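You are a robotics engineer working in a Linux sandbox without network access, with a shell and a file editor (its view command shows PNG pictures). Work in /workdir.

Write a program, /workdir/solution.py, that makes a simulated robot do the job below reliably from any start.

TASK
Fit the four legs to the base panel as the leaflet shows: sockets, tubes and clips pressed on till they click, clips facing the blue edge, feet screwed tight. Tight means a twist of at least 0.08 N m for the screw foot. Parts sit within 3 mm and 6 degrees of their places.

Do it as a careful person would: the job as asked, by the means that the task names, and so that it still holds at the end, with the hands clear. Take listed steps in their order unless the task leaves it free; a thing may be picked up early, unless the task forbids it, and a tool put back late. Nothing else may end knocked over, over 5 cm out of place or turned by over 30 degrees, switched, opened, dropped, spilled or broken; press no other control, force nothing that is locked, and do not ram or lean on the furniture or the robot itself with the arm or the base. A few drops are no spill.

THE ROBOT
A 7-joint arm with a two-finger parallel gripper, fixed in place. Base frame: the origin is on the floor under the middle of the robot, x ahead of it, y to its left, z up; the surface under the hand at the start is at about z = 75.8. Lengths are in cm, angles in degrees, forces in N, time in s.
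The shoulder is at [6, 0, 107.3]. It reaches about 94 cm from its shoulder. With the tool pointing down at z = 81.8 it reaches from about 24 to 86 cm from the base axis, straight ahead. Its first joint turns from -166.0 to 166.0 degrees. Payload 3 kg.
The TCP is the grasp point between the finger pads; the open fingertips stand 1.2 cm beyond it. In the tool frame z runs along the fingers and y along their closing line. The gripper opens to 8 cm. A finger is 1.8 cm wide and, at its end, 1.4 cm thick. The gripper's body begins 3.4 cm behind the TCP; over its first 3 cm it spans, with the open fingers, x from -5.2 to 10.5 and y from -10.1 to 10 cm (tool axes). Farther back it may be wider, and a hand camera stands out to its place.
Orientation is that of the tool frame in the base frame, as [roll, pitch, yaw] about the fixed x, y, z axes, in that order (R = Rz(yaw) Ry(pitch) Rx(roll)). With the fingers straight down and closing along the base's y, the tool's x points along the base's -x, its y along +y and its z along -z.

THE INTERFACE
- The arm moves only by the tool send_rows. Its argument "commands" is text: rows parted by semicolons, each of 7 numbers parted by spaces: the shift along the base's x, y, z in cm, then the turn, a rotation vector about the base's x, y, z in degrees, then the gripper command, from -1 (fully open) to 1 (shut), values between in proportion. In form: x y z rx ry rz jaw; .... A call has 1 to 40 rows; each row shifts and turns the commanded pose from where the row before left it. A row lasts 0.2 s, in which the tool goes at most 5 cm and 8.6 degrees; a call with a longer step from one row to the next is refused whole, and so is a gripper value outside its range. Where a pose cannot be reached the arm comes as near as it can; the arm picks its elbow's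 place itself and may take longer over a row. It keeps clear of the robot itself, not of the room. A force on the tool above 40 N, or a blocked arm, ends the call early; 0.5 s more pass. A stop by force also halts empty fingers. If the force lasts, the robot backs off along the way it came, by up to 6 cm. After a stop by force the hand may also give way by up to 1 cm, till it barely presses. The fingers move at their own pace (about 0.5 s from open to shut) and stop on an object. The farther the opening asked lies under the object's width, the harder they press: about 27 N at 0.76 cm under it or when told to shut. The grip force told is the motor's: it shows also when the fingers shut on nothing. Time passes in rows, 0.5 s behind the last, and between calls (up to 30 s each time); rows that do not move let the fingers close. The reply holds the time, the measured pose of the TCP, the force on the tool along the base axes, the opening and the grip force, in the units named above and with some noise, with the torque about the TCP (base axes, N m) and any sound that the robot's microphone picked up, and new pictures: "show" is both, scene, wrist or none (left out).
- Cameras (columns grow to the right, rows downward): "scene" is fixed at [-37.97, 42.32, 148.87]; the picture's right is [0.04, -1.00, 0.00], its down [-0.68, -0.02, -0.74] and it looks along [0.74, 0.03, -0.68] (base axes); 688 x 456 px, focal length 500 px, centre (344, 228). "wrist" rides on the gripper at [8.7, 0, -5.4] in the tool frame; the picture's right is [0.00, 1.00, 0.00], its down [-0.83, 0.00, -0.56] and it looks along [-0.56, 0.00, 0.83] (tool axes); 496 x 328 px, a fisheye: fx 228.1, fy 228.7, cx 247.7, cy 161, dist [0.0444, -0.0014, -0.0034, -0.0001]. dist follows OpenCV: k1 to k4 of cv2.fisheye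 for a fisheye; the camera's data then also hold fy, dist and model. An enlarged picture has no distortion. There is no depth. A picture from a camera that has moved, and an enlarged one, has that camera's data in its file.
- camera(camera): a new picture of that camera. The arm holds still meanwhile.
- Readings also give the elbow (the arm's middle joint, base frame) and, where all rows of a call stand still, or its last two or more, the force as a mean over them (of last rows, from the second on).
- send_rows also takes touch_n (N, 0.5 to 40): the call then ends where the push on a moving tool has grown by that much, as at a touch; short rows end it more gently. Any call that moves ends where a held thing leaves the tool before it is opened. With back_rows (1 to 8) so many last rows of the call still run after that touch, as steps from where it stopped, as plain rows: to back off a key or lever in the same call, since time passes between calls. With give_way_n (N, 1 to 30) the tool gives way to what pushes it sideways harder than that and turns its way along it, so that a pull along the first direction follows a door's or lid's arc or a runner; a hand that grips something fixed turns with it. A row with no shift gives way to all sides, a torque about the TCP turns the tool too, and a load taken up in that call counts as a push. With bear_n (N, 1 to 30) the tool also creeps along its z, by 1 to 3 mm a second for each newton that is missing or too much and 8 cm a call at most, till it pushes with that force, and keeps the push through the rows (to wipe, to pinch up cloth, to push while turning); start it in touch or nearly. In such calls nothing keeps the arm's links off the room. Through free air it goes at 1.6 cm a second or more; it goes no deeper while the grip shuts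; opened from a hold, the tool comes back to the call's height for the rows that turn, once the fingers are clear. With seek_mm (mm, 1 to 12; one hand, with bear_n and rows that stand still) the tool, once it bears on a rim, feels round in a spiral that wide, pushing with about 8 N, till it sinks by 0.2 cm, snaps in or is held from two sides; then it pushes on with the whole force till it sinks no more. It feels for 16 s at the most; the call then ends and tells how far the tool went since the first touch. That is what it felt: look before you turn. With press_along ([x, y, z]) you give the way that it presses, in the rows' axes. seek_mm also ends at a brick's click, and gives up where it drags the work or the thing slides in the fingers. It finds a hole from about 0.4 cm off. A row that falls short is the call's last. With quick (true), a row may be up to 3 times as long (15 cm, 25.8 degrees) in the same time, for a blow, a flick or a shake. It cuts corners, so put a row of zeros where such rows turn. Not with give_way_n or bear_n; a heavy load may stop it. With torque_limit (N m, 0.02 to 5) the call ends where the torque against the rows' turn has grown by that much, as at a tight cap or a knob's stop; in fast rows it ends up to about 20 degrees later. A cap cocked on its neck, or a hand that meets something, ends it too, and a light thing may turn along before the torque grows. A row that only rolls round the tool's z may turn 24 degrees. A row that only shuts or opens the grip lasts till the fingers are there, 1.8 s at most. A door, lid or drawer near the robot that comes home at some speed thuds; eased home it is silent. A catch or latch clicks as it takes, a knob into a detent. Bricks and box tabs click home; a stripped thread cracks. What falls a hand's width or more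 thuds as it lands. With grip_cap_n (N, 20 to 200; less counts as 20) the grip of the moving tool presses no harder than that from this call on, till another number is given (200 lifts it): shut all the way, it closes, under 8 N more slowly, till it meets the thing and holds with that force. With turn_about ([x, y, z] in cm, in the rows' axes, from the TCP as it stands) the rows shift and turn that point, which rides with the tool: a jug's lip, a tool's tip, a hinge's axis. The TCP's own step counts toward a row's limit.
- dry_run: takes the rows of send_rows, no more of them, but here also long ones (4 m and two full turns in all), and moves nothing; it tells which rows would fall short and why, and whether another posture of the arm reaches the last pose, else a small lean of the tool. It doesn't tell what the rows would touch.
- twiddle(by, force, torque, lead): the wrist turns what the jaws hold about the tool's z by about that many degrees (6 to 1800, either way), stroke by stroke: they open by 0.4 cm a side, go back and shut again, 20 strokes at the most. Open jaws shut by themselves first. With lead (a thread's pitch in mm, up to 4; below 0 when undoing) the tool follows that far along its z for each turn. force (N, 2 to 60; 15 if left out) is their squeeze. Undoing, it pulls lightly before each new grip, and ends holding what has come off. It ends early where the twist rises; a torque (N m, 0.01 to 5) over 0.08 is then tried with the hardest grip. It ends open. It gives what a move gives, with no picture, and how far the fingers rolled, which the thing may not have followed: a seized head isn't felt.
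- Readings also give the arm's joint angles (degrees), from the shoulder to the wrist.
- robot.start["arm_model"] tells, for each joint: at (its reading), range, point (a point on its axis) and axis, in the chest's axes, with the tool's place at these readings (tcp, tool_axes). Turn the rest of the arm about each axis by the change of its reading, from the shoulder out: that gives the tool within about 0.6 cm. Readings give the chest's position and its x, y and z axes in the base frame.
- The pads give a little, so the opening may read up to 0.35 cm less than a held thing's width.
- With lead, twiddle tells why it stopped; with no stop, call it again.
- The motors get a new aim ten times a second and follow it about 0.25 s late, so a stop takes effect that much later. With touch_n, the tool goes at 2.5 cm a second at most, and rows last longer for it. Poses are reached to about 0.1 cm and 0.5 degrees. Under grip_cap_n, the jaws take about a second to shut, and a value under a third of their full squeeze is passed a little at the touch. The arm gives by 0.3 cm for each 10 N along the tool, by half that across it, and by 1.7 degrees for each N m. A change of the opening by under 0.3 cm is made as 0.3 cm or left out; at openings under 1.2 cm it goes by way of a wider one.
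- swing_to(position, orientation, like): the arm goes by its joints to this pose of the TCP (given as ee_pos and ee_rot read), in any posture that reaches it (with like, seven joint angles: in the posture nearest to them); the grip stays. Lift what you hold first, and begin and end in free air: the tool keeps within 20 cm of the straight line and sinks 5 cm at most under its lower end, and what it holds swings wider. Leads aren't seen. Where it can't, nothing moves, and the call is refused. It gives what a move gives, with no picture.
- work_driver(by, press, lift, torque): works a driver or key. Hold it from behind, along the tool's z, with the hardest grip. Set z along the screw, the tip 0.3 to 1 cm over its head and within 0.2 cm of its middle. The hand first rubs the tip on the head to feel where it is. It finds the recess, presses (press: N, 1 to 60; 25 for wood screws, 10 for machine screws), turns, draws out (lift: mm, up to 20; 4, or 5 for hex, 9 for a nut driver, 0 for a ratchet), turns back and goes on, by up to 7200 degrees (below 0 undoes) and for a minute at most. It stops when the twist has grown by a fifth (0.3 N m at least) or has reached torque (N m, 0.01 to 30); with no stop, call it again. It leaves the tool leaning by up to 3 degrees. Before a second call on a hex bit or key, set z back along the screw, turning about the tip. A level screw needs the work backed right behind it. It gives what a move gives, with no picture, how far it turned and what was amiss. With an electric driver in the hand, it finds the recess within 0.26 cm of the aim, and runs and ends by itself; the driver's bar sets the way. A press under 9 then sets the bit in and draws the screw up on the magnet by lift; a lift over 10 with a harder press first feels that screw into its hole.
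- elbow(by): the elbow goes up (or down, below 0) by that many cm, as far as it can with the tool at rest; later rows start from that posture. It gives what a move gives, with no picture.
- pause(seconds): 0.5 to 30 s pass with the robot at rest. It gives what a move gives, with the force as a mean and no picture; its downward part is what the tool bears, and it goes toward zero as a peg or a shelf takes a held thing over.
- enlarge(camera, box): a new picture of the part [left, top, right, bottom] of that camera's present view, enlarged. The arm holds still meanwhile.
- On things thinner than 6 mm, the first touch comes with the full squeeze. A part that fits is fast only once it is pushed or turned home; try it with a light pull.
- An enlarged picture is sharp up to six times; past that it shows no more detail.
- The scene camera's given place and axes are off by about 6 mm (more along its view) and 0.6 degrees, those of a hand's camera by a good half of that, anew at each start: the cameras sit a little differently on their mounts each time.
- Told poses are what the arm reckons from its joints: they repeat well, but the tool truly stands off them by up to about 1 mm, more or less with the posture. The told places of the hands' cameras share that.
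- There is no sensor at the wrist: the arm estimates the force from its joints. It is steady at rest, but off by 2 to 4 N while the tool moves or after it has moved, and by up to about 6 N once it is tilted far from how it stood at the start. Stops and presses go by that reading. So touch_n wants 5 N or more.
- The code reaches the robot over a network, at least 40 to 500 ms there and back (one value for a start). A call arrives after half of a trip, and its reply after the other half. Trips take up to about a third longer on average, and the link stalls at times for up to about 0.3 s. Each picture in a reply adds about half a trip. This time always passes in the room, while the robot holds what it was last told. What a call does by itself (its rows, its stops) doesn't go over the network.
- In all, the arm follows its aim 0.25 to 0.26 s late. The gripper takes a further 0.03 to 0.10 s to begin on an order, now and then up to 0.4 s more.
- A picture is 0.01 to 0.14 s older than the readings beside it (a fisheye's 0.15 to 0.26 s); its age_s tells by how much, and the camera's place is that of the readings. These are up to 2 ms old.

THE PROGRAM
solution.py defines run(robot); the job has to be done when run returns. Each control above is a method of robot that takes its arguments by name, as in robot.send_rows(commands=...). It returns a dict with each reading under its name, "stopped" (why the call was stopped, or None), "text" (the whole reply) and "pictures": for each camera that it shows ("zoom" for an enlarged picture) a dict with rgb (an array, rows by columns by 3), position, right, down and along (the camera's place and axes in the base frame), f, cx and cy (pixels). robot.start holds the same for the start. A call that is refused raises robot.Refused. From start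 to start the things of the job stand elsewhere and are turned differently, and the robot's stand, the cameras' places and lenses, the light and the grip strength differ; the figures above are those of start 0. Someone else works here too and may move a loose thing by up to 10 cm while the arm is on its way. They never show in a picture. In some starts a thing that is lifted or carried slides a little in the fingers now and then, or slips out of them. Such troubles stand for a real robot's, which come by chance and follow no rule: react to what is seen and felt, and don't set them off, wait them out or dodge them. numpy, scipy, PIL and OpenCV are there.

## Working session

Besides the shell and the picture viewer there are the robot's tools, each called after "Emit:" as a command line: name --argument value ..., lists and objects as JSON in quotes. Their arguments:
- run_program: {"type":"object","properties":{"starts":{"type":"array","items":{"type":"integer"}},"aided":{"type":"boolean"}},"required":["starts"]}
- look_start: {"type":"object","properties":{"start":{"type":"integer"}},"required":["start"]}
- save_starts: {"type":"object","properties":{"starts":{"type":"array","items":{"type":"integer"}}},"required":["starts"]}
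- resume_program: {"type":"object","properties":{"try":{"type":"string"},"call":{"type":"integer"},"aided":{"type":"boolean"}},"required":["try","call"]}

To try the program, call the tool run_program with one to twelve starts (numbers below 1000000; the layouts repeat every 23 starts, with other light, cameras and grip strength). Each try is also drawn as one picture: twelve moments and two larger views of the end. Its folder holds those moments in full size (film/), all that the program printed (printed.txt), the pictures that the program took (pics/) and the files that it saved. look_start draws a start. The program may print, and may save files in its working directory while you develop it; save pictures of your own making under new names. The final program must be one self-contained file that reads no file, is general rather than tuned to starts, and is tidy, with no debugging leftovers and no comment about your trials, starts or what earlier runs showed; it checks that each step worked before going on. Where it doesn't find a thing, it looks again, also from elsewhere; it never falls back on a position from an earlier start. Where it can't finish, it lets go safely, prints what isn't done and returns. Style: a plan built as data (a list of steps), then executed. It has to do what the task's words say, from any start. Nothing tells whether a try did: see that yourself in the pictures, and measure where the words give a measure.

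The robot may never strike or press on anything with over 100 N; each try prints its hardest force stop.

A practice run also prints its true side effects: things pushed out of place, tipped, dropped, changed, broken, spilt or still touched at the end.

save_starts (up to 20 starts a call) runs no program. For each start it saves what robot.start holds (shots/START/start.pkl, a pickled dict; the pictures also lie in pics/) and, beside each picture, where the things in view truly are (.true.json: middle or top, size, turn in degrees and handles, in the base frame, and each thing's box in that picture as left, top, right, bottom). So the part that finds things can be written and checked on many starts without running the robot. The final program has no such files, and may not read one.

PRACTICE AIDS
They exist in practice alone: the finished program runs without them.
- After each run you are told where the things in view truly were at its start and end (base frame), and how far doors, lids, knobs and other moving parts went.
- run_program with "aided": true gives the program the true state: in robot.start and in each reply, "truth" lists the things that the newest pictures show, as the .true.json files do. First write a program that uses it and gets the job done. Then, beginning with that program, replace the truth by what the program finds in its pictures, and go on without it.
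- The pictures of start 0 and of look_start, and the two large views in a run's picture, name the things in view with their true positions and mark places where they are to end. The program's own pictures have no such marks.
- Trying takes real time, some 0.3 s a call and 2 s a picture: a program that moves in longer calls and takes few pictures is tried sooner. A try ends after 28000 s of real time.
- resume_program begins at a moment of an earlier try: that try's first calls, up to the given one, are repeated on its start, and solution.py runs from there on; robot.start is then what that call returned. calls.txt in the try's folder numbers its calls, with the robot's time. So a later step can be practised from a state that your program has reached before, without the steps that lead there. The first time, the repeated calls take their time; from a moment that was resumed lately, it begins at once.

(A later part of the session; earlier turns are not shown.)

```bash
cd /workdir; cat src/20_view.py src/30_fit.py
```

```text
# ---------------------------------------------------------------- pictures

class View:
    """One picture with its camera. `mount` corrects the told place of the camera."""

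    def __init__(self, picture, mount=None, tool=None, opening=8.0):
        self.rgb = np.asarray(picture["rgb"])
        self.told = pose(picture["position"], np.column_stack(
            [picture["right"], picture["down"], picture["along"]]))
        self.focal = float(picture["f"])
        self.centre = np.array([picture["cx"], picture["cy"]], float) - 0.3
        self.tool, self.opening = tool, opening
        self.set_mount(np.eye(4) if mount is None else mount)
        smooth = cv2.GaussianBlur(self.rgb.astype(np.float32), (0, 0), 0.8)
        self.log_rgb = np.log(smooth + 12.0)

    def set_mount(self, mount):
        self.camera = self.told @ mount
        self.eye = self.camera[:3, 3]

    def project(self, points):
        local = (points - self.eye) @ self.camera[:3, :3]
        return self.focal * local[..., :2] / np.maximum(local[..., 2:], 1e-3) + self.centre

    def depth(self, points):
        return (points - self.eye) @ self.camera[:3, 2]

    def on_level(self, pixels, z):
        """Where the rays through these pixels meet the level z."""
        flat = (np.atleast_2d(pixels) - self.centre) / self.focal
        rays = np.column_stack([flat, np.ones(len(flat))]) @ self.camera[:3, :3].T
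        return self.eye + rays * ((z - self.eye[2]) / np.minimum(rays[:, 2], -1e-3))[:, None]

    def inside(self, pixels, border=3):
        rows, columns = self.rgb.shape[:2]
        return ((pixels > border) & (pixels < [columns - 1 - border, rows - 1 - border])).all(-1)

    @cached_property
    def in_the_open(self):
        """A mask of the pixels that the hand does not hide."""
        rows, columns = self.rgb.shape[:2]
        if self.tool is None:
            return np.ones((rows, columns), np.uint8)
        pixels = np.stack(np.meshgrid(np.arange(2, columns + 2, 4), np.arange(2, rows + 2, 4)), -1)
        rays = np.dstack([(pixels - self.centre) / self.focal, np.ones(pixels.shape[:2])]) @ self.camera[:3, :3].T
        hand = Thing(Shape("hand", hand_shape(self.opening).solids[:7]), self.tool)
        mask = np.isinf(hand.hit(self.eye, rays)).astype(np.uint8)
        margin = 2 * int(self.focal * 0.004 + 1) + 1
        return np.kron(cv2.erode(mask, np.ones((margin, margin))), np.ones((4, 4), np.uint8))[:rows, :columns]

    def shows(self, points):
        pixels = self.project(points)
        inside = self.inside(pixels) & (self.depth(points) > 1)
        columns, rows = np.moveaxis(np.where(inside[..., None], pixels, 0).astype(int), -1, 0)
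        return inside & (self.in_the_open[rows, columns] > 0)

    @cached_property
    def gradient(self):
        """The slope of brightness or warmth at sharp edges; soft shadows are left out."""
        best = np.zeros(self.rgb.shape[:2] + (2,), np.float32)
        for image in (self.log_rgb[..., 0], 0.8 * cv2.GaussianBlur(warmth(self.log_rgb), (0, 0), 0.7)):
            fine = np.dstack([cv2.Scharr(image, -1, 1, 0), cv2.Scharr(image, -1, 0, 1)]) / 32
            soft = cv2.GaussianBlur(fine, (0, 0), 3.0)
            share = ((fine - soft) * fine).sum(-1) / ((fine ** 2).sum(-1) + 1e-9)
            fine *= np.clip(1.8 * share, 0, 1)[..., None]
            best = np.where(((fine ** 2).sum(-1) > (best ** 2).sum(-1))[..., None], fine, best)
        return best

    @cached_property
    def faint(self):
        """The slope at which an edge counts by half."""
        return 0.006 + 4 * float(np.median(np.linalg.norm(self.gradient, axis=-1)))

    @cached_property
    def neutral(self):
        """The warmth of the bare table."""
        light = self.log_rgb[::4, ::4, 2]
        return float(np.percentile(warmth(self.log_rgb[::4, ::4])[light > np.percentile(light, 75)], 30))

    def strength(self, slope):
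        return slope ** 2 / (slope ** 2 + self.faint ** 2)

    @cached_property
    def edge_maps(self):
        """Nearness to edges, for 16 directions from dark to light and then for 8 of either sense."""
        size = np.linalg.norm(self.gradient, axis=-1) + 1e-9
        strength = self.strength(size) * self.in_the_open
        maps = []
        for degrees in np.arange(16) * 22.5:
            along = np.maximum(self.gradient @ heading(degrees)[:2].astype(np.float32) / size, 0)
            edges = (255 * strength * np.clip(9 * along - 7.7, 0, 1)).astype(np.uint8)
            maps.append(cv2.GaussianBlur(cv2.dilate(edges, np.ones((2, 2))), (0, 0), 0.9))
        return np.array(maps + [np.maximum(maps[index], maps[index + 8]) for index in range(8)])


def sample(image, pixels):
    """Bilinear samples of an image at an array (rows, columns, 2) of places."""
    return cv2.remap(image, np.asarray(pixels, np.float32), None, cv2.INTER_LINEAR,
                     borderMode=cv2.BORDER_REPLICATE)


class Grid:
    """A level map; its rows run along the x of `origin` and its columns along the y."""

    def __init__(self, origin, x_range, y_range, step):
        self.origin, self.step = origin, step
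        self.xs, self.ys = np.arange(*x_range, step), np.arange(*y_range, step)
        self.local = np.stack(np.meshgrid(self.xs, self.ys, [0.0], indexing="ij"), -1)[:, :, 0]

    def points(self, z):
        points = apply(self.origin, self.local)
        points[..., 2] = z
        return points

    def place(self, row, column, z):
        return np.append(apply(self.origin, self.local[row, column])[:2], z)


def warmth(log_rgb):
    """High on wood, low on blue and whatever the brightness."""
    return log_rgb[..., 0] - log_rgb[..., 2]


def correlate(image, kernel):
    return cv2.filter2D(image.astype(np.float32), -1, kernel.astype(np.float32),
                        borderType=cv2.BORDER_CONSTANT)


def kernel_axes(radius, step, degrees=0.0):
    """Coordinates along and across a heading for the cells of a square kernel."""
    ticks = np.arange(-round(radius / step), round(radius / step) + 1) * step
    x, y = np.meshgrid(ticks, ticks, indexing="ij")
    c, s, _ = heading(degrees)
    return c * x + s * y, c * y - s * x


def averaging(mask):
    return mask / max(mask.sum(), 1)


def guess_panel(view):
    """Rough pose of the panel, a wooden oblong with a blue edge, and how well it matches."""
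    grid = Grid(np.eye(4), (-50, 110), (-100, 110), 0.5)
    points = grid.points(PANEL_Z)
    pixels = view.project(points)
    seen = view.inside(pixels) & (view.depth(points) > 5)
    colour = sample(view.log_rgb, pixels)
    reach = np.hypot(points[..., 0], points[..., 1])
    near = seen & (reach > 35) & (reach < 90)
    if near.sum() < 500:
        return None, 0.0
    tone, light = warmth(colour), colour.mean(-1)
    neutral = np.percentile(tone[near & (light > np.percentile(light[near], 60))], 30)
    wood = np.clip((tone - neutral - 0.2) / 0.2, 0, 1) * seen
    blue = np.clip((neutral - tone - 0.15) / 0.2, 0, 1) * seen
    best = (None, 0.0)
    for degrees in range(-180, 180, 4):
        u, v = kernel_axes(29, grid.step, degrees)
        top = (abs(u) < 13) & (abs(v) < 19.5)
        rim = (abs(u + 0.5) < 17.5) & (abs(v) < 23.5) & ((abs(u + 0.5) > 14.5) | (abs(v) > 21))
        edge = (abs(u + 14) < 1.0) & (abs(v) < 20)
        score = correlate(wood, averaging(top) - averaging(rim)) + correlate(blue, averaging(edge))
        score[(reach < 30) | (reach > 90)] = 0
        row, column = np.unravel_index(score.argmax(), score.shape)
        if score[row, column] > best[1]:
            best = (pose(grid.place(row, column, PANEL_Z)) @ turn(Z, degrees), float(score[row, column]))
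    return best


def dark_dots(view):
    """Middles (pixels) of the small dark spots on wood."""
    size = max(9, int(view.focal * 2.4 / (view.eye[2] - PANEL_Z)) | 1)
    around = cv2.medianBlur(view.rgb, size).astype(np.float32) + 1
    ratio = view.rgb[..., 0] / around[..., 0]
    spots = (ratio < 0.62) & (around[..., 0] > 1.3 * around[..., 2])
    count, labels, stats, _ = cv2.connectedComponentsWithStats(spots.astype(np.uint8))
    dots = []
    for label in range(1, count):
        if 4 < stats[label, cv2.CC_STAT_AREA] < 0.3 * size * size:
            rows, columns = np.nonzero(cv2.dilate((labels == label).astype(np.uint8), np.ones((3, 3))))
            weight = np.clip((0.85 - ratio[rows, columns]) / 0.3, 0, 1)
            dots.append([np.average(columns, weights=weight), np.average(rows, weights=weight)])
    return np.array(dots).reshape(-1, 2)


def match_holes(view, guess):
    """The panel pose near a guess that explains the most dark dots as holes, and their number."""
    dots = view.on_level(dark_dots(view), PANEL_Z)
    if len(dots) < 6:
        return guess, 0
    tree = cKDTree(dots)
    best = (guess, 0.0)
    for degrees in np.arange(-12, 12.1, 1.0):
        turned = guess @ turn(Z, degrees)
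        holes = apply(turned, HOLE_PLACES)
        offsets = (dots[:, None] - holes).reshape(-1, 3)
        offsets = offsets[np.linalg.norm(offsets, axis=1) < 8]
        if len(offsets):
            votes = np.clip(1.2 - tree.query(holes + offsets[:, None])[0] / 0.6, 0, 1).sum(1)
            if votes.max() > best[1]:
                best = (moved(turned, offsets[votes.argmax()]), votes.max())
    return best[0], int((tree.query(apply(best[0], HOLE_PLACES))[0] < 0.6).sum())


def calibrate(views, panel):
    """Camera mount and panel pose from the holes in several views, the residual and the count."""
    dots = [dark_dots(view) for view in views]
    state = np.zeros(10)

    def place(values):
        for view in views:
            view.set_mount(twist(values[:6]))
        return panel @ twist([*values[6:9], 0, 0, values[9]])

    def residuals(values, pairs):
        holes = apply(place(values), HOLE_PLACES)
        errors = [(view.project(holes[index]) - pixels).ravel() for view, index, pixels in pairs]
        return np.concatenate(errors + [values[:3] * 0.3, values[3:6] * 15, values[8:9] * 40])

    for gate in (1.2, 0.5, 0.2):
        holes = apply(place(state), HOLE_PLACES)
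        pairs = []
        for view, pixels in zip(views, dots):
            if len(pixels):
                distance, nearest = cKDTree(view.on_level(pixels, holes[0, 2])).query(holes)
                pairs.append((view, np.nonzero(distance < gate)[0], pixels[nearest[distance < gate]]))
        solution = least_squares(residuals, state, loss="soft_l1", f_scale=0.3, args=(pairs,))
        state = solution.x
    used = sum(len(index) >= 6 for _, index, _ in pairs)
    return twist(state[:6]), place(state), float(np.std(solution.fun)), used


# ---------------------------------------------------------------- fitting shapes to pictures

def outline(shape, eye):
    """The edge points seen from `eye` (part's frame), their tangents, and which are its contour.

    At a contour point the cross product of sight line and tangent points off the part.
    """
    rows = [shape.edges]
    for radius, bottom, top in shape.flanks:
        if math.hypot(eye[0], eye[1]) > 1.02 * radius:
            aside = math.degrees(math.acos(radius / math.hypot(eye[0], eye[1])))
            for foot in radius * heading(bearing(eye) + aside), radius * heading(bearing(eye) - aside):
                if shape.distance(foot + (bottom + top) / 2 * Z) < 0.05:
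                    rows.append(line(foot + bottom * Z, foot + top * Z))
    points, tangents = np.hsplit(np.vstack(rows), 2)
    normals = np.cross(unit(points - eye), tangents)
    left, right = (shape.hit(eye, unit(points + side * unit(normals) - eye)) for side in (0.07, -0.07))
    seen = (np.maximum(left, right) > np.linalg.norm(points - eye, axis=1) - 0.25)
    seen &= (np.linalg.norm(normals, axis=1) > 0.3) & (np.isfinite(left) | np.isfinite(right))
    tangents = np.where(np.isinf(right)[:, None], -tangents, tangents)
    return points[seen], tangents[seen], (np.isinf(left) | np.isinf(right))[seen]


class Trace:
    """A thing's visible edge points in one view, with the picture's edges across each of them."""

    def __init__(self, thing, view, others, reach):
        points, tangents, contour = outline(thing.shape, apply(inverse(thing.pose), view.eye))
        points, tangents = apply(thing.pose, points), tangents @ thing.pose[:3, :3].T
        seen = view.shows(points) & ~hidden(points, view.eye, others)
        self.share = seen.sum() / max(len(seen), 1)
        self.points, tangents, self.contour = points[seen], tangents[seen], contour[seen]
        self.normals = unit(np.cross(self.points - view.eye, tangents))
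        self.scale = view.focal / max(view.depth(thing.middle), 5)
        self.offsets = np.arange(-math.ceil(reach * self.scale) - 1, math.ceil(reach * self.scale) + 2) / self.scale
        self.peaks = self.places = np.zeros((len(self.points), len(self.offsets) - 2))
        if not len(self.points):
            return
        pixels = view.project(self.points[:, None] + self.normals[:, None] * self.offsets[:, None])
        along = unit(view.project(self.points + 0.01 * tangents) - view.project(self.points))[:, None]
        across = along[..., ::-1] * [1, -1]
        across *= np.sign((across * (pixels[:, -1:] - pixels[:, :1])).sum(-1, keepdims=True))
        gradient = sum(sample(view.gradient, pixels + step * along) for step in (-1.2, 0, 1.2)) / 3
        slope = (gradient * across).sum(-1)
        signed = (self.contour & (thing.shape.shade == "black"))[:, None]
        slope = np.where(signed, np.maximum(slope, 0), np.abs(slope))
        before, here, after = slope[:, :-2], slope[:, 1:-1], slope[:, 2:]
        aligned = np.clip(5 * here / (np.linalg.norm(gradient, axis=-1)[:, 1:-1] + 1e-9) - 3.7, 0, 1)
        self.peaks = ((here >= before) & (here > after)) * view.strength(here) * aligned
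        self.bold = np.sqrt(here / (here + 0.1))
        fraction = 0.5 * (before - after) / np.minimum(before - 2 * here + after, -1e-9)
        self.places = self.offsets[1:-1] + np.clip(fraction, -0.5, 0.5) / self.scale

    def pull(self, shifts, spread):
        """Where the picture draws each point to, and how surely."""
        spread = max(spread, 0.8 / self.scale)
        votes = self.peaks * self.bold * np.exp(-0.5 * ((self.places - shifts[:, None]) / spread) ** 2)
        total = votes.sum(1) + 1e-9
        return (votes * self.places).sum(1) / total, total / (total + 0.12) / spread ** 2

    def support(self):
        slack = max(0.08, 1.2 / self.scale)
        return (self.peaks * np.exp(-0.5 * (self.places / slack) ** 4)).max(1)


def hidden(points, eye, things):
    """Which points lie behind one of the things."""
    distances = np.linalg.norm(points - eye, axis=1)
    rays, result = unit(points - eye), np.zeros(len(points), bool)
    for thing in things if len(points) else ():
        off_ray = np.linalg.norm(np.cross(thing.middle - eye, rays), axis=1)
        if off_ray.min() < np.linalg.norm(thing.shape.bounds.half):
            result |= thing.hit(eye, rays) < distances - 0.35
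    return result


ON_LEVEL = (1.5, 1.5, 0.05, 0.4, 0.4, 30)


def fit(thing, views, others=(), freedom=ON_LEVEL, pivot=None, spreads=(0.3, 0.15, 0.08, 0.04)):
    """The thing moved so that its edges match the views, with its score.

    `freedom` tells how far it is likely to shift and turn along the axes of `pivot`.
    """
    pivot = pose(thing.middle) if pivot is None else pivot
    back, start = inverse(pivot), thing.pose
    stiffness = np.diag(1 / np.append(freedom[:3], np.radians(freedom[3:])) ** 2)
    thing = replace(thing)
    for spread in spreads:
        traces = [Trace(thing, view, others, 2.5 * spread + 0.1) for view in views]
        traces = [trace for trace in traces if len(trace.points)]
        if not traces:
            break
        normals = np.vstack([trace.normals for trace in traces]) @ pivot[:3, :3]
        levers = apply(back, np.vstack([trace.points for trace in traces]))
        jacobian = np.hstack([normals, np.cross(levers, normals)])
        cuts = np.cumsum([len(trace.points) for trace in traces])[:-1]
        so_far = back @ thing.pose @ inverse(start) @ pivot
        so_far = np.append(so_far[:3, 3], Rotation.from_matrix(so_far[:3, :3]).as_rotvec())
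        step = np.zeros(6)
        for _ in range(4):
            pulls = [trace.pull(shifts, spread) for trace, shifts in zip(traces, np.split(jacobian @ step, cuts))]
            wanted, weights = np.hstack(pulls)
            weighted = jacobian.T * weights * 0.2
            step = np.linalg.solve(weighted @ jacobian + stiffness, weighted @ wanted - stiffness @ so_far)
        thing.pose = pivot @ twist(step) @ back @ thing.pose
    thing.score = match(thing, views, others)
    return thing


def match(thing, views, others=()):
    """The share of a thing's edges that the views show where they should be."""
    found, expected = 0.0, 12.0
    for view in views:
        trace = Trace(thing, view, others, 0.15)
        if len(trace.points):
            weights = np.where(trace.contour, 1.0, 0.15 if thing.shape.shade == "black" else 0.7)
            found, expected = found + weights @ trace.support(), expected + weights.sum()
    return found / expected
```

```bash
cd /workdir; cat src/35_find.py src/40_arm.py
```

```text
# ---------------------------------------------------------------- finding things

COUNTS = {SOCKET: 4, TUBE: 4, CLIP: 2, FOOT: 4, BLOCK: 2}
TILE = 4.4
CONVINCING = 0.42

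# The ranges of lightness and warmth, against the table's, that go with each shade.
SHADES = {"black": ((-9, -0.45), (-9, 0.25)), "grey": ((-9, -0.4), (-9, 0.25)),
          "white": ((-0.45, 9), (-9, 0.25)), "wood": ((-9, 9), (0.25, 9))}

# The ways in which a thing can rest: a tilt, and the headings to try with it.
RESTS = {
    SOCKET: [(turn(Y, 0), range(0, 90, 10)), (turn(Y, 180), range(0, 90, 10)), (turn(Y, 107), range(0, 360, 15))],
    TUBE: [(turn(Y, 0), [0]), (turn(Y, 90), range(0, 180, 4))],
    CLIP: [(turn(Y, 0), range(0, 360, 9)), (turn(Y, -90), range(0, 180, 10)), (turn(Y, 90), range(0, 180, 10)),
           (turn(Y, 5.5) @ turn(X, 90), range(0, 360, 12))],
    FOOT: [(turn(Y, 0), [0]), (turn(Y, 180), [0]), (turn(Y, 67.5), range(0, 360, 10))],
    BLOCK: [(turn(Y, 0), range(0, 180, 2))]}


@lru_cache(maxsize=None)
def rests(shape):
    """Resting poses, one array for each way, with the middle over the origin and the base at z = 0."""
    ways = []
    for tilt, headings in RESTS[shape]:
        offset = -apply(tilt, shape.middle)
        offset[2] = -apply(tilt, shape.skin)[:, 2].min()
        ways.append(np.array([turn(Z, degrees) @ moved(tilt, offset) for degrees in headings]))
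    return ways


@lru_cache(maxsize=None)
def sketch(shape, direction):
    """A thinned outline as seen from afar: points, tangents, whether signed, and weights."""
    points, tangents, contour = outline(shape, shape.middle + 38 * unit(direction))
    weights = np.where(contour, 1.0, 0.0 if shape.shade == "black" else 0.7)
    kept = np.nonzero(weights)[0]
    kept = kept[::len(kept) // 60 + 1]
    return points[kept], tangents[kept], contour[kept] & (shape.shade == "black"), weights[kept]


def scan(shape, poses, views, radius, step=0.2):
    """Slides poses over their level; gives the thing whose outline lies best on the views' edges."""
    ticks = np.arange(-radius, radius + step / 2, step)
    shifts = np.stack(np.meshgrid(ticks, ticks, [0.0]), -1).reshape(-1, 3)
    middle = apply(poses[0], shape.middle)
    totals, counts = np.zeros((len(poses), len(shifts)), np.float32), np.full(len(poses), 25.0)
    for view in views:
        maps = view.edge_maps
        offsets = np.round(view.project(middle + shifts) - view.project(middle)).astype(np.int32)
        offsets = offsets[:, 0] + offsets[:, 1] * maps.shape[2]
        directions = np.round(7 * unit(apply(inverse(poses), [view.eye])[:, 0] - shape.middle))
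        for index, placed in enumerate(poses):
            points, tangents, signed, weights = sketch(shape, tuple(directions[index]))
            points, tangents = apply(placed, points), tangents @ placed[:3, :3].T
            pixels, seen = view.project(points), view.shows(points)
            along = view.project(points + 0.05 * tangents) - pixels
            bins = np.round(np.arctan2(along[:, 0], -along[:, 1]) * 8 / np.pi).astype(int) % 16
            cells = np.ravel_multi_index((np.where(signed, bins, 16 + bins % 8)[seen],
                                          *np.round(pixels[seen, ::-1]).astype(int).T), maps.shape)
            totals[index] += weights[seen].astype(np.float32) @ maps.take(cells[:, None] + offsets, mode="clip")
            counts[index] += weights[seen].sum()
    scores = totals / counts[:, None] / 255
    index, spot = np.unravel_index(scores.argmax(), scores.shape)
    return Thing(shape, moved(poses[index], shifts[spot]), float(scores[index, spot]))


def has_its_colour(thing, views, others=()):
    samples = []
    for view in views:
        points = apply(thing.pose, thing.shape.skin)
        points = points[view.shows(points) & ~hidden(points, view.eye, [thing, *others])]
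        ring = thing.middle + rim(np.linalg.norm(thing.shape.bounds.half) + 0.5, 0)[:, :3]
        ring = ring[view.shows(ring)]
        if len(points) > 20 and len(ring) > 10:
            inside, around = (sample(view.log_rgb, view.project(group)[None])[0] for group in (points, ring))
            samples.append([np.median(inside[:, 0]) - np.percentile(around[:, 0], 70),
                            np.median(warmth(inside)) - view.neutral])
    return bool(samples) and all(
        low < value < high for value, (low, high) in zip(np.median(samples, axis=0), SHADES[thing.shape.shade]))


def best_views(views, point, count=3):
    """The views that show the surroundings of a point best."""
    patch = point + [[0, 0, 0], [3, 3, 0], [3, -3, 0], [-3, 3, 0], [-3, -3, 0]]
    worth = [view.shows(patch).sum() - angle_between(view.eye - point, Z) / 60 for view in views]
    return [views[index] for index in np.argsort(worth)[::-1][:count] if worth[index] > 1.3]


def could_show(shape, views, point):
    """A quick test of whether a thing's colour and some edges are to be seen around a point."""
    patch = point + 0.25 * np.stack(np.meshgrid(range(-13, 14), range(-13, 14), [0]), -1)[:, :, 0]
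    pixels = views[0].project(patch)
    colour = sample(views[0].log_rgb, pixels)
    woody = warmth(colour) - views[0].neutral > 0.25
    if shape.shade == "wood":
        return woody.mean() > 0.25
    edges = views[0].strength(np.linalg.norm(sample(views[0].gradient, pixels), axis=-1)) > 0.5
    dark = colour[..., 0] < np.percentile(views[0].log_rgb[::8, ::8, 0], 70) - 0.5
    return edges.sum() > 15 and (~woody & (dark == (shape.shade != "white"))).sum() > 25


def distinct(things, apart):
    """The best of the things that lie at about the same place."""
    kept = []
    for thing in sorted(things, key=lambda thing: -thing.score):
        if all(np.linalg.norm(thing.middle - other.middle) > apart for other in kept):
            kept.append(thing)
    return kept


class Bench:
    """What is known to stand on the table."""

    def __init__(self, panel):
        self.panel = Thing(PANEL, panel, fitted=True)
        self.things = [self.panel, Thing(WALLS, panel, fitted=True)]

    def all_of(self, shape):
        return [thing for thing in self.things if thing.shape is shape]

    def besides(self, thing):
        return [other for other in self.things if other is not thing]

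    def missing(self, shape):
        return COUNTS[shape] - len(self.all_of(shape))

    def levels(self, point, margin):
        """The heights at which something may rest near a point: table, panel, block or a block's hole."""
        low = np.append(point[:2], TABLE_Z + 0.9)
        levels = [TABLE_Z] if self.panel.distance(low) > -0.85 else []
        if self.panel.distance(low) < margin:
            levels.append(PANEL_Z)
        if any(block.distance(low) < margin for block in self.all_of(BLOCK)):
            levels += [TABLE_Z + BLOCK_HEIGHT - STEM_LENGTH, TABLE_Z + BLOCK_HEIGHT]
        return levels

    def tiles(self):
        grid = Grid(self.panel.pose, (TABLE_X[0] + 1, TABLE_X[1]), (TABLE_Y[0] + 1, TABLE_Y[1]), TILE)
        points = grid.points(TABLE_Z).reshape(-1, 3)
        free = np.hypot(points[:, 0], points[:, 1]) < 102
        for leaflet in self.all_of(LEAFLET):
            free &= leaflet.distance(points) > 0.5
        return points[free]

    def find_leaflet(self, views):
        guesses = []
        for u, v in itertools.product(np.arange(18, 46, 4), np.arange(-32, 33, 4)):
            base = self.panel.pose @ shift(u, v, TABLE_Z - PANEL_Z)
            poses = np.array([base @ turn(Z, degrees) for degrees in np.arange(-24, 24.1, 1.0)])
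            guesses.append(scan(LEAFLET, poses, best_views(views, apply(base, (3, -13, 6)), 2), 2.0))
        fits = [fit(guess, views, freedom=(1.5, 1.5, 0.1, 0.3, 0.3, 5)) for guess in distinct(guesses, 1)[:6]]
        best = max(fits, key=lambda thing: thing.score)
        if best.score > CONVINCING:
            self.things.append(best)

    def refine(self, thing, views):
        """The thing fitted as lying on a level, or freely if that suits the views much better."""
        others = self.besides(thing)
        free = fit(thing, views, others, (1.5, 1.5, 0.5, 8, 8, 30))
        base = apply(thing.pose, thing.shape.skin)[:, 2].min()
        level = min(self.levels(free.middle, 1.5), key=lambda z: abs(z - base - (free.middle - thing.middle)[2]))
        flat = fit(replace(thing, pose=moved(thing.pose, (level - base) * Z)), views, others)
        return free if len(views) > 1 and free.score > flat.score + 0.08 else flat

    def has_room_for(self, thing):
        points = apply(thing.pose, thing.shape.skin)
        upright = thing.pose[2, 2] > 0.9 and thing.shape in (TUBE, FOOT)
        return all(np.mean(other.distance(points) < -0.15) < 0.04 and other.distance(thing.middle) > -0.15
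                   and (other.shape in (PANEL, WALLS, LEAFLET, BLOCK) or thing.shape is BLOCK
                        or np.linalg.norm(other.middle - thing.middle) > 2.2)
                   for other in self.things if not (upright and other.shape is BLOCK))

    def search(self, views, shapes):
        """Adds the missing things of these shapes that the views show."""
        tiles = [(point, best_views(views, point + 2.5 * Z)) for point in self.tiles()]
        found = []
        for shape in shapes:
            if self.missing(shape) <= 0:
                continue
            likely = [(point, seen) for point, seen in tiles if seen and could_show(shape, seen, point + 2.5 * Z)]
            for poses in rests(shape):
                guesses = [scan(shape, moved(poses, np.append(point[:2], level)), seen, TILE / 2)
                           for point, seen in likely for level in self.levels(point, TILE / 2)
                           if shape is not BLOCK or level == TABLE_Z]
                guesses = [guess for guess in distinct(guesses, 2) if guess.score > 0.28 and self.has_room_for(guess)]
                for guess in guesses[:self.missing(shape) + 4]:
                    seen = best_views(views, guess.middle, 4)
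                    thing = self.refine(guess, seen)
                    if thing.score > CONVINCING and has_its_colour(thing, seen, self.things):
                        found.append(thing)
        for thing in sorted(found, key=lambda thing: -thing.score):
            if self.missing(thing.shape) > 0 and self.has_room_for(thing):
                self.things.append(thing)

    def take_stock(self, views):
        """Brings the loose things up to date and looks for what is missing."""
        for thing in [thing for thing in self.things if thing.shape in COUNTS and not thing.fitted]:
            seen = [view for view in best_views(views, thing.middle, 4)
                    if Trace(thing, view, self.besides(thing), 0.1).share > 0.6]
            if seen:
                again = self.refine(thing, seen)
                if again.score > max(CONVINCING, 0.7 * min(thing.score, 0.8)):
                    thing.pose = again.pose
                else:
                    self.things.remove(thing)
        if not self.all_of(LEAFLET):
            self.find_leaflet(views)
        self.search(views, [BLOCK])
        self.search(views, [SOCKET, TUBE, CLIP, FOOT])
# ---------------------------------------------------------------- the arm as a model

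class Chain:
    """Kinematics for many postures at once."""

    def __init__(self, start):
        model = start["arm_model"]
        chest = pose(start["chest position"], np.array(start["chest axes"], float).T)
        self.at = np.array(model["at"], float)
        self.low, self.high = np.array(model["range"], float).T
        self.points = apply(chest, model["point"])
        self.axes = unit(np.array(model["axis"], float) @ chest[:3, :3].T)
        self.tool = chest @ pose(model["tcp"], Rotation.from_matrix(np.array(model["tool_axes"]).T).as_matrix())
        self.shoulder = self.points[1]
        self.crosses = np.array([np.cross(np.eye(3), axis) for axis in self.axes])
        forearm, across = self.axes[4], self.axes[5]
        balls = [(0, 0, 6.0), (0, 8, 5.5), (8, 7.5, 5.0), (16, 4, 6.0), (24, 0, 7.0), (32, 0, 7.0)]
        self.balls = np.array([self.points[5] - back * forearm + side * across for back, side, _ in balls])
        self.radii = np.array([radius for _, _, radius in balls])

    def links(self, joints):
        """How each link has moved from the model's posture."""
        angles = np.radians(np.atleast_2d(joints) - self.at)[..., None, None]
        own = np.tile(np.eye(4), angles.shape[:2] + (1, 1))
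        own[..., :3, :3] += np.sin(angles) * self.crosses + (1 - np.cos(angles)) * (self.crosses @ self.crosses)
        own[..., :3, 3] = self.points - (own[..., :3, :3] @ self.points[..., None])[..., 0]
        for index in range(1, 7):
            own[:, index] = own[:, index - 1] @ own[:, index]
        return own

    def tool_at(self, joints):
        return self.links(joints)[:, 6] @ self.tool

    def error_and_jacobian(self, joints, targets):
        """Both with turns weighted as shifts of a point 20 cm out."""
        links = self.links(joints)
        tool = links[:, 6] @ self.tool
        axes = (links[..., :3, :3] @ self.axes[..., None])[..., 0]
        points = (links[..., :3, :3] @ self.points[..., None])[..., 0] + links[..., :3, 3]
        jacobian = np.concatenate([np.cross(axes, tool[:, None, :3, 3] - points), 20 * axes], -1)
        rotation = Rotation.from_matrix(targets[:, :3, :3] @ tool[:, :3, :3].transpose(0, 2, 1))
        error = np.hstack([targets[:, :3, 3] - tool[:, :3, 3], 20 * rotation.as_rotvec()])
        return error, jacobian.transpose(0, 2, 1)

    def strain(self, joints):
        """How awkward a posture is (a twisted arm, joints near their ends), and its slope."""
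        twist_weights = np.array([0, 0, 1 / 50, 0, 1 / 110, 0, 0]) ** 2
        over = np.maximum(joints - self.high + 25, 0) - np.maximum(self.low + 25 - joints, 0)
        return ((twist_weights * joints ** 2 + (over / 16) ** 2).sum(-1),
                2 * twist_weights * joints + 2 * over / 16 ** 2)

    def solve(self, targets, seeds, rounds=40, relax=True):
        """Joint angles for tool poses, and whether they are met. `relax` also eases the posture."""
        joints = np.array(np.broadcast_to(seeds, (len(targets), 7)), float)
        low, high = self.low + 5, self.high - 5
        low[3] = 30.0
        for count in range(rounds):
            error, jacobian = self.error_and_jacobian(joints, targets)
            error *= np.minimum(1, 14 / (np.linalg.norm(error, axis=1, keepdims=True) + 1e-9))
            ease = np.zeros_like(joints)
            if relax and count < rounds - 8:
                ease = -np.clip(4.0 * self.strain(joints)[1], -0.08, 0.08)
            wanted = error - (jacobian @ ease[..., None])[..., 0]
            normal = jacobian @ jacobian.transpose(0, 2, 1) + (4.0 if count < rounds - 12 else 0.3) * np.eye(6)
            step = ease + (jacobian.transpose(0, 2, 1) @ np.linalg.solve(normal, wanted[..., None]))[..., 0]
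            joints += np.clip(np.degrees(step), -20, 20)
            joints[:, :6] = np.clip(joints[:, :6], low[:6], high[:6])
            if relax:
                middle = (low[6] + high[6]) / 2
                joints[:, 6] = (joints[:, 6] - middle + 180) % 360 - 180 + middle
        error, _ = self.error_and_jacobian(joints, targets)
        return joints, (np.linalg.norm(error, axis=1) < 0.05) & (joints[:, 6] > low[6]) & (joints[:, 6] < high[6])

    def reach(self, targets):
        """The easiest posture for each tool pose, and its strain (infinite if out of reach)."""
        targets = np.asarray(targets)
        wrists = targets[:, :3, 3] - 20.7 * targets[:, :3, 2] - self.shoulder
        best, strain = np.zeros((len(targets), 7)), np.full(len(targets), np.inf)
        close = np.linalg.norm(wrists, axis=1) < 81
        for roll in (0, 70, -70):
            todo = np.nonzero(close & (strain > 1.5))[0]
            if len(todo):
                seeds = np.tile([0.0, 25, 0, 95, roll, 55, 0], (len(todo), 1))
                seeds[:, 0] = np.degrees(np.arctan2(wrists[todo, 1], wrists[todo, 0]))
                rest = self.tool_at(seeds)[:, :3, :3].transpose(0, 2, 1) @ targets[todo, :3, :3]
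                seeds[:, 6] = np.degrees(np.arctan2(rest[:, 1, 0] - rest[:, 0, 1], rest[:, 0, 0] + rest[:, 1, 1]))
                joints, met = self.solve(targets[todo], seeds)
                value = np.where(met, self.strain(joints)[0] + (np.maximum(55 - joints[:, 3], 0) / 15) ** 2, np.inf)
                better = value < strain[todo]
                best[todo[better]], strain[todo[better]] = joints[better], value[better]
        return best, strain

    def follow(self, joints, targets):
        """The postures along a series of near tool poses, or None if one is not reached."""
        postures = []
        for target in targets:
            solution, met = self.solve(target[None], joints, rounds=8, relax=False)
            if not met[0] or np.abs(solution[0] - joints).max() > 45:
                return None
            joints = solution[0]
            postures.append(joints)
        return np.array(postures)


def gap_to(things, points, radii=0.0, enough=3.0):
    """The least gap between points (or balls) and things, counted up to `enough`."""
    radii = np.broadcast_to(radii, points.shape[:-1]).ravel()
    points = points.reshape(-1, 3)
    least = enough
    for thing in things:
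        reach = np.linalg.norm(thing.shape.bounds.half) + enough
        near = ((points - thing.middle) ** 2).sum(1) < (reach + radii) ** 2
        if near.any():
            least = min(least, (thing.distance(points[near]) - radii[near]).min())
    return least


class Body:
    """The hand at one opening, with its load, for tests of clearance."""

    skins = {}

    def __init__(self, chain, opening, load=None):
        key = round(opening, 1)
        if key not in self.skins:
            solids = hand_shape(key).solids
            self.skins[key] = np.vstack([solid.skin(0.6) for solid in solids[:6]]
                                        + [solid.skin(1.3) for solid in solids[6:9]]
                                        + [solid.skin(1.8) for solid in solids[9:]])
        self.chain, self.points = chain, self.skins[key]
        if load is not None:
            self.points = np.vstack([self.points, apply(load.pose, load.shape.skin)])

    def hand_gap(self, things, tools, enough=3.0):
        points = apply(np.reshape(tools, (-1, 4, 4)), self.points)
        from_column = np.hypot(*(points - self.chain.shoulder).T[:2]).min() - 13.0
        return min(points[..., 2].min() - TABLE_Z, from_column, gap_to(things, points, enough=enough))

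    def arm_gap(self, things, joints, enough=3.0):
        balls = apply(self.chain.links(joints)[:, 4], self.chain.balls)
        return min((balls[..., 2] - self.chain.radii).min() - TABLE_Z,
                   gap_to(things, balls, self.chain.radii, enough))

    def gap(self, things, joints, enough=3.0):
        return min(self.arm_gap(things, joints, enough),
                   self.hand_gap(things, self.chain.tool_at(joints), enough))
```

```bash
cd /workdir; cat src/50_motion.py src/60_plan.py
```

```text
# ---------------------------------------------------------------- the arm itself

class Arm:
    """Drives the robot and keeps its last readings."""

    def __init__(self, robot):
        self.robot, self.chain = robot, Chain(robot.start)
        self.mount = np.eye(4)
        self.jaw = -1.0
        self.load = None
        self.sounds = []
        self.note(robot.start)

    def note(self, reply):
        self.reply = reply
        self.pose = pose(reply["ee_pos"], Rotation.from_euler("xyz", reply["ee_rot"], degrees=True).as_matrix())
        self.joints = np.array(reply["joint angles"], float)
        self.opening = float(reply["gripper_width"])
        self.force = np.array(reply.get("mean force", reply["force"]), float)
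        self.sounds += [row for row in reply["text"].splitlines() if row.startswith("heard")]
        return reply

    def call(self, name, **arguments):
        try:
            return self.note(getattr(self.robot, name)(**arguments))
        except self.robot.Refused as refusal:
            raise Trouble(f"{name} was refused: {refusal}") from refusal

    def body(self):
        return Body(self.chain, self.opening if self.load else 4 * (1 - self.jaw), self.load)

    def rows(self, steps, **options):
        """Sends rows of shifts and turns; tells whether they ran to their end."""
        rows = [" ".join(f"{value:.4f}" for value in (*step, self.jaw)) for step in steps]
        for first in range(0, len(rows), 40):
            reply = self.call("send_rows", commands="; ".join(rows[first:first + 40]), **options)
            if reply["stopped"]:
                return False
        return True

    def rest(self, count=2):
        return self.rows([np.zeros(6)] * count)

    def glide(self, target, pace=2.0, rest=1, **options):
        """Moves in a straight line, by at most `pace` cm a row."""
        offset, rotation = difference(self.pose, target)
        count = max(1, math.ceil(max(np.linalg.norm(offset) / pace, np.linalg.norm(rotation) / 6)))
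        return self.rows([np.append(offset, rotation) / count] * count + [np.zeros(6)] * rest, **options)

    def settle_at(self, target, within=0.06):
        """Glides to a pose and takes out what is left of the error."""
        for _ in range(3):
            if not self.glide(target, pace=1.5, rest=2):
                raise Trouble(f"the arm was stopped: {self.reply['stopped']}")
            offset, rotation = difference(self.pose, target)
            if np.linalg.norm(offset) < within and np.linalg.norm(rotation) < within * 10:
                return
        if np.linalg.norm(offset) > 0.4:
            raise Trouble("the arm fell short")

    def open_to(self, width):
        self.jaw = float(np.clip(1 - width / 4, -1, 1))
        self.rest(1)

    def swing(self, joints):
        target = self.chain.tool_at(joints)[0]
        reply = self.call(
            "swing_to", position=target[:3, 3].tolist(), like=[float(angle) for angle in joints],
            orientation=Rotation.from_matrix(target[:3, :3]).as_euler("xyz", degrees=True).tolist())
        if reply["stopped"]:
            raise Trouble(f"the swing was stopped: {reply['stopped']}")

    def raised(self, joints, height):
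        """The posture with the tool higher up, drawn in where the reach calls for it."""
        tool = self.chain.tool_at(joints)[0]
        outward = unit((tool[:3, 3] - self.chain.shoulder) * [1, 1, 0])
        targets = np.array([moved(tool, height * Z + back * outward) for back in (0, -4, 4, -9, -15)])
        postures, met = self.chain.solve(targets, joints, rounds=16, relax=False)
        return postures[met.argmax()] if met.any() else joints

    def route(self, goal, things, start=None):
        """Postures that lead to a goal clear of all things, or None."""
        start = self.joints if start is None else start
        body = self.body()
        start_gap, goal_gap = body.gap(things, start), body.gap(things, goal)

        def clear(first, second, first_gap, second_gap):
            ends = self.chain.tool_at([first, second])[:, :3, 3]
            length = np.linalg.norm(ends[1] - ends[0]) + 0.25 * np.abs(second - first).max()
            count = int(length / 2.5) + 2
            for share in sorted(np.arange(1, count) / count, key=lambda value: abs(value - 0.5)):
                needed = min(2.5, first_gap - 0.3 + 0.15 * share * length,
                             second_gap - 0.3 + 0.15 * (1 - share) * length)
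                if body.gap(things, first + share * (second - first)) < needed:
                    return False
            return True

        def candidates():
            yield []
            for height in (6, 13, 22):
                above_start, above_goal = self.raised(start, height), self.raised(goal, height)
                yield [above_start]
                yield [above_goal]
                yield [above_start, above_goal]
                yield [above_start, self.raised((above_start + above_goal) / 2, height), above_goal]

        for stops in candidates():
            postures = [start] + stops + [goal]
            gaps = [start_gap] + [body.gap(things, stop) for stop in stops] + [goal_gap]
            if min(gaps) >= min(start_gap, goal_gap, 2.5) and all(
                    clear(*postures[i:i + 2], *gaps[i:i + 2]) for i in range(len(stops) + 1)):
                return postures
        return None

    def travel(self, goal, things):
        postures = self.route(goal, things)
        if postures is None:
            raise Trouble("there is no clear way for the arm")
        for first, second in zip(postures, postures[1:]):
            count = math.ceil((np.abs(second - first) / [40, 40, 60, 60, 70, 70, 170]).max())
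            for index in range(count):
                self.swing(first + (second - first) * (index + 1) / count)

    def picture(self, point, radius):
        """An enlarged picture from the hand camera of a ball about a point."""
        local = apply(inverse(self.pose @ CAMERA), point)
        distance, aside = np.linalg.norm(local), math.hypot(local[0], local[1])
        lens = self.robot.start["pictures"]["wrist"]
        off_axis = math.atan2(aside, local[2])
        middle = lens["f"] * off_axis * (1 + 0.04 * off_axis ** 2) * local[:2] / max(aside, 1e-6)
        half = max(lens["f"] * 0.95 * math.atan(radius / distance), 36)
        rows, columns = np.shape(lens["rgb"])[:2]
        column, row = np.clip(middle + [lens["cx"], lens["cy"]], 30, [columns - 30, rows - 30])
        box = [max(column - half, 0), max(row - half, 0), min(column + half, columns), min(row + half, rows)]
        reply = self.robot.enlarge(camera="wrist", box=[int(value) for value in box])
        return View(reply["pictures"]["zoom"], self.mount, self.pose, self.opening)

    def look(self, point, radius, eyes, things, turned=None):
        """Takes a picture from the best of the places `eyes`, a list of (place, cost)."""
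        tools, costs = [], []
        for eye, cost in eyes:
            for roll in range(0, 360, 30):
                camera = frame(eye, point - eye, heading(roll + 90) + 0.01 * Z) @ turn(X, -10)
                tool = camera @ inverse(CAMERA)
                tools.append(tool)
                off = 0 if turned is None else angle_between(heading(roll), heading(turned))
                costs.append(cost + (angle_between(tool[:3, 2], -Z) / 60) ** 2 + (off / 25) ** 2)
        joints, strain = self.chain.reach(tools)
        costs = np.array(costs) + strain + np.abs(joints - self.joints) @ [0.4, 0.4, 1, 0.4, 1, 0.5, 0.6] / 100
        body = self.body()
        for index in np.argsort(costs)[:np.isfinite(costs).sum()][:60]:
            if body.gap(things, joints[index]) >= 2.0 and self.route(joints[index], things):
                self.travel(joints[index], things)
                self.rest(1)
                return self.picture(point, radius)
        raise Trouble("there is no place to look from")


def eyes_over(point, distance, slants=(0, 15, 30, 45), ideal=0, headings=range(0, 360, 30)):
    """Camera places around a point, the dearer the more their slant differs from the ideal."""
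    return [(point + distance * (math.cos(math.radians(slant)) * Z + math.sin(math.radians(slant)) * heading(way)),
             (abs(slant - ideal) / 15) ** 1.5)
            for slant in slants for way in (headings if slant else [0])]


# ---------------------------------------------------------------- planning grips

DOWN = pose(rotation=np.diag([-1.0, 1.0, -1.0]))
APPROACH = 6.0


@dataclass(eq=False)
class Grip:
    """The tool's pose in a part's frame. Grips of one `kind` differ by a symmetry of the part."""
    pose: np.ndarray
    width: float
    cost: float = 0.0
    kind: tuple = None


def make_grip(height, way, tilt, width, cost, back=0.0, aside=0.0, period=360):
    """The hand comes from the heading `way`, tilted from the part's axis with its camera on top."""
    tool = shift(z=height) @ turn(Z, way) @ shift(back, aside) @ turn(Y, tilt) @ DOWN
    return Grip(tool, width, cost + (0.3 if tilt < 0 else 0), (height, way % period, tilt, back))


def socket_grips():
    for way, tilt, back in itertools.product(range(0, 360, 15), (-30, -15, 0, 15, 25, 35, 45), (0, 0.6)):
        on_ribs = (0, 0.5, 5, 6, 5, 0.5)[way % 90 // 15]
        yield make_grip(3.25, way, tilt, 4.1, on_ribs + (tilt / 30) ** 2 + 5 * back, back, period=90)


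def tube_grips():
    tilts = [sign * tilt for tilt in (0, 20, 35, 45, 55, 65, 78, 90, 105, 120, 135) for sign in (1, -1)][1:]
    for height, way, tilt, back in itertools.product(
            (1.0, 2.5, 4.0, 5.5, 7.0, 8.2, 9.2, 10.2), range(0, 360, 10), tilts, (0, 0.6)):
        cost = ((abs(tilt) - 60) / 45) ** 2 + 0.1 * abs(height - 9) + 2 * back
        yield make_grip(height, way, tilt, 3.1, cost, back * np.sign(tilt), period=10)


def clip_grips():
    for way, tilt in itertools.product(range(0, 360, 10), (-20, 0, 20, 30, 40, 45, 50, 60, 70)):
        slant = abs((way + 90) % 180 - 90)
        cost = ((tilt - 50) / 40) ** 2
        if slant <= 20:
            for back in (0, 0.5, 0.9):
                yield make_grip(1.8, way, tilt, 4.08, cost + (slant / 20) ** 2 + back, back)
        elif slant == 90:
            for back in (1.0, 1.5):
                yield make_grip(1.8, way, tilt, 4.77, cost + 1 + back, back, 0.615 if way == 90 else -0.615)


def foot_grips():
    tilts = [sign * tilt for tilt in (0, 15, 25, 35, 45, 55, 67, 80) for sign in (1, -1)][1:]
    for way, tilt, back in itertools.product(range(0, 360, 10), tilts, (0, 0.6)):
        yield make_grip(4.7, way, tilt, 5.3, (tilt / 20) ** 2 + 5 * back, back, period=10)


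GRIPS = {SOCKET: list(socket_grips()), TUBE: list(tube_grips()), CLIP: list(clip_grips()), FOOT: list(foot_grips())}


@dataclass(eq=False)
class Plan:
    """A posture at which a part is taken or let go."""
    cost: float
    joints: np.ndarray
    tool: np.ndarray
    index: int
    opening: float


class Planner:
    def __init__(self, chain):
        self.chain = chain

    def ranked(self, tools, costs, judge, limit=np.inf):
        """Plans for tool poses, cheapest first. `judge` gives the added cost and the opening, or None."""
        corners = apply(tools, [[x, y, z] for x, z in ((-2, -3.4), (2, -3.4)) for y in (-10, 10)]
                        + [[-5, 0, -4.3], [11, 0, -4.5], [0, 2.5, 1.2], [0, -2.5, 1.2]])
        usable = np.nonzero((corners[..., 2].min(1) > TABLE_Z) & (tools[:, 2, 2] < 0.1) & (costs < limit))[0]
        order = list(usable[np.argsort(costs[usable], kind="stable")])
        waiting = []
        while order or waiting:
            if order and (not waiting or costs[order[0]] < waiting[0][0]):
                batch, order = order[:120], order[120:]
                for index, joints, strain in zip(batch, *self.chain.reach(tools[batch])):
                    if costs[index] + min(strain, 4 + strain / 4) < limit:
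                        heapq.heappush(waiting, (costs[index] + min(strain, 4 + strain / 4), index, joints, None))
                continue
            cost, index, joints, opening = heapq.heappop(waiting)
            if opening is not None:
                yield Plan(cost, joints, tools[index], index, opening)
            elif (verdict := judge(index, joints)) is not None and cost + verdict[0] < limit:
                heapq.heappush(waiting, (cost + verdict[0], index, joints, verdict[1]))

    def judge(self, part, width, tool, joints, things, rise):
        """Cost and opening for going in open and out with the part, or the other way round."""
        backs = [tool @ shift(z=-distance) for distance in np.arange(0, APPROACH + 0.1, 1.5)]
        ups = [moved(tool, height * Z) for height in np.linspace(0, rise, int(rise / 1.5) + 2)]
        shut = Body(self.chain, width + 0.5)
        own = gap_to([part], apply(tool, shut.points))
        if own < 0.1:
            return None
        gap = min(shut.hand_gap(things, ups, 1.5), shut.arm_gap(things, joints) - 0.7)
        if gap < 0.15:
            return None
        verdicts = []
        for play in (2.0, 1.2, 0.7):
            least = min(gap, Body(self.chain, min(width + play, 8)).hand_gap(things, backs, 1.5))
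            verdicts.append((0.6 / play ** 2 + 0.6 / least - 0.7 if least > 0.15 else np.inf, min(width + play, 8)))
            if least >= gap:
                break
        if min(verdicts)[0] == np.inf:
            return None
        if self.chain.follow(joints, [backs[2], backs[-1]]) is None:
            return None
        if self.chain.follow(joints, [ups[len(ups) // 2], ups[-1]]) is None:
            return None
        return min(verdicts)

    def picks(self, part, grips, things, limit=np.inf):
        """Ways to take a part, best first; their index tells the grip."""
        tools = part.pose @ np.array([grip.pose for grip in grips])
        rise = 3.5
        return self.ranked(
            tools, np.array([grip.cost for grip in grips]) + (np.abs(tools[:, 2, 1]) * 6) ** 2,
            lambda index, joints: self.judge(part, grips[index].width, tools[index], joints, things, rise), limit)

    def places(self, shape, grip, goals, rise, things, limit=np.inf):
        """Ways to set a held part down at one of the goals, best first; their index tells the goal."""
        tools = goals @ grip.pose
        return self.ranked(
            tools, np.zeros(len(tools)),
            lambda index, joints: self.judge(Thing(shape, goals[index]), grip.width, tools[index], joints, things, rise),
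            limit)

    def direct(self, part, goals, rise, things, limit=16.0):
        """The best grip that both takes a part and sets it down at a goal: (cost, grip, pick)."""
        grips, placings, best = GRIPS[part.shape], {}, None
        for pick in self.picks(part, grips, things, limit):
            if pick.cost >= limit or len(placings) > 80:
                break
            grip = grips[pick.index]
            if grip.kind not in placings:
                placings[grip.kind] = next(self.places(part.shape, grip, goals, rise, things, limit - pick.cost), None)
            place = placings[grip.kind]
            if place and pick.cost + place.cost < limit:
                limit = pick.cost + place.cost
                best = (limit, grip, pick, place)
        return best
```

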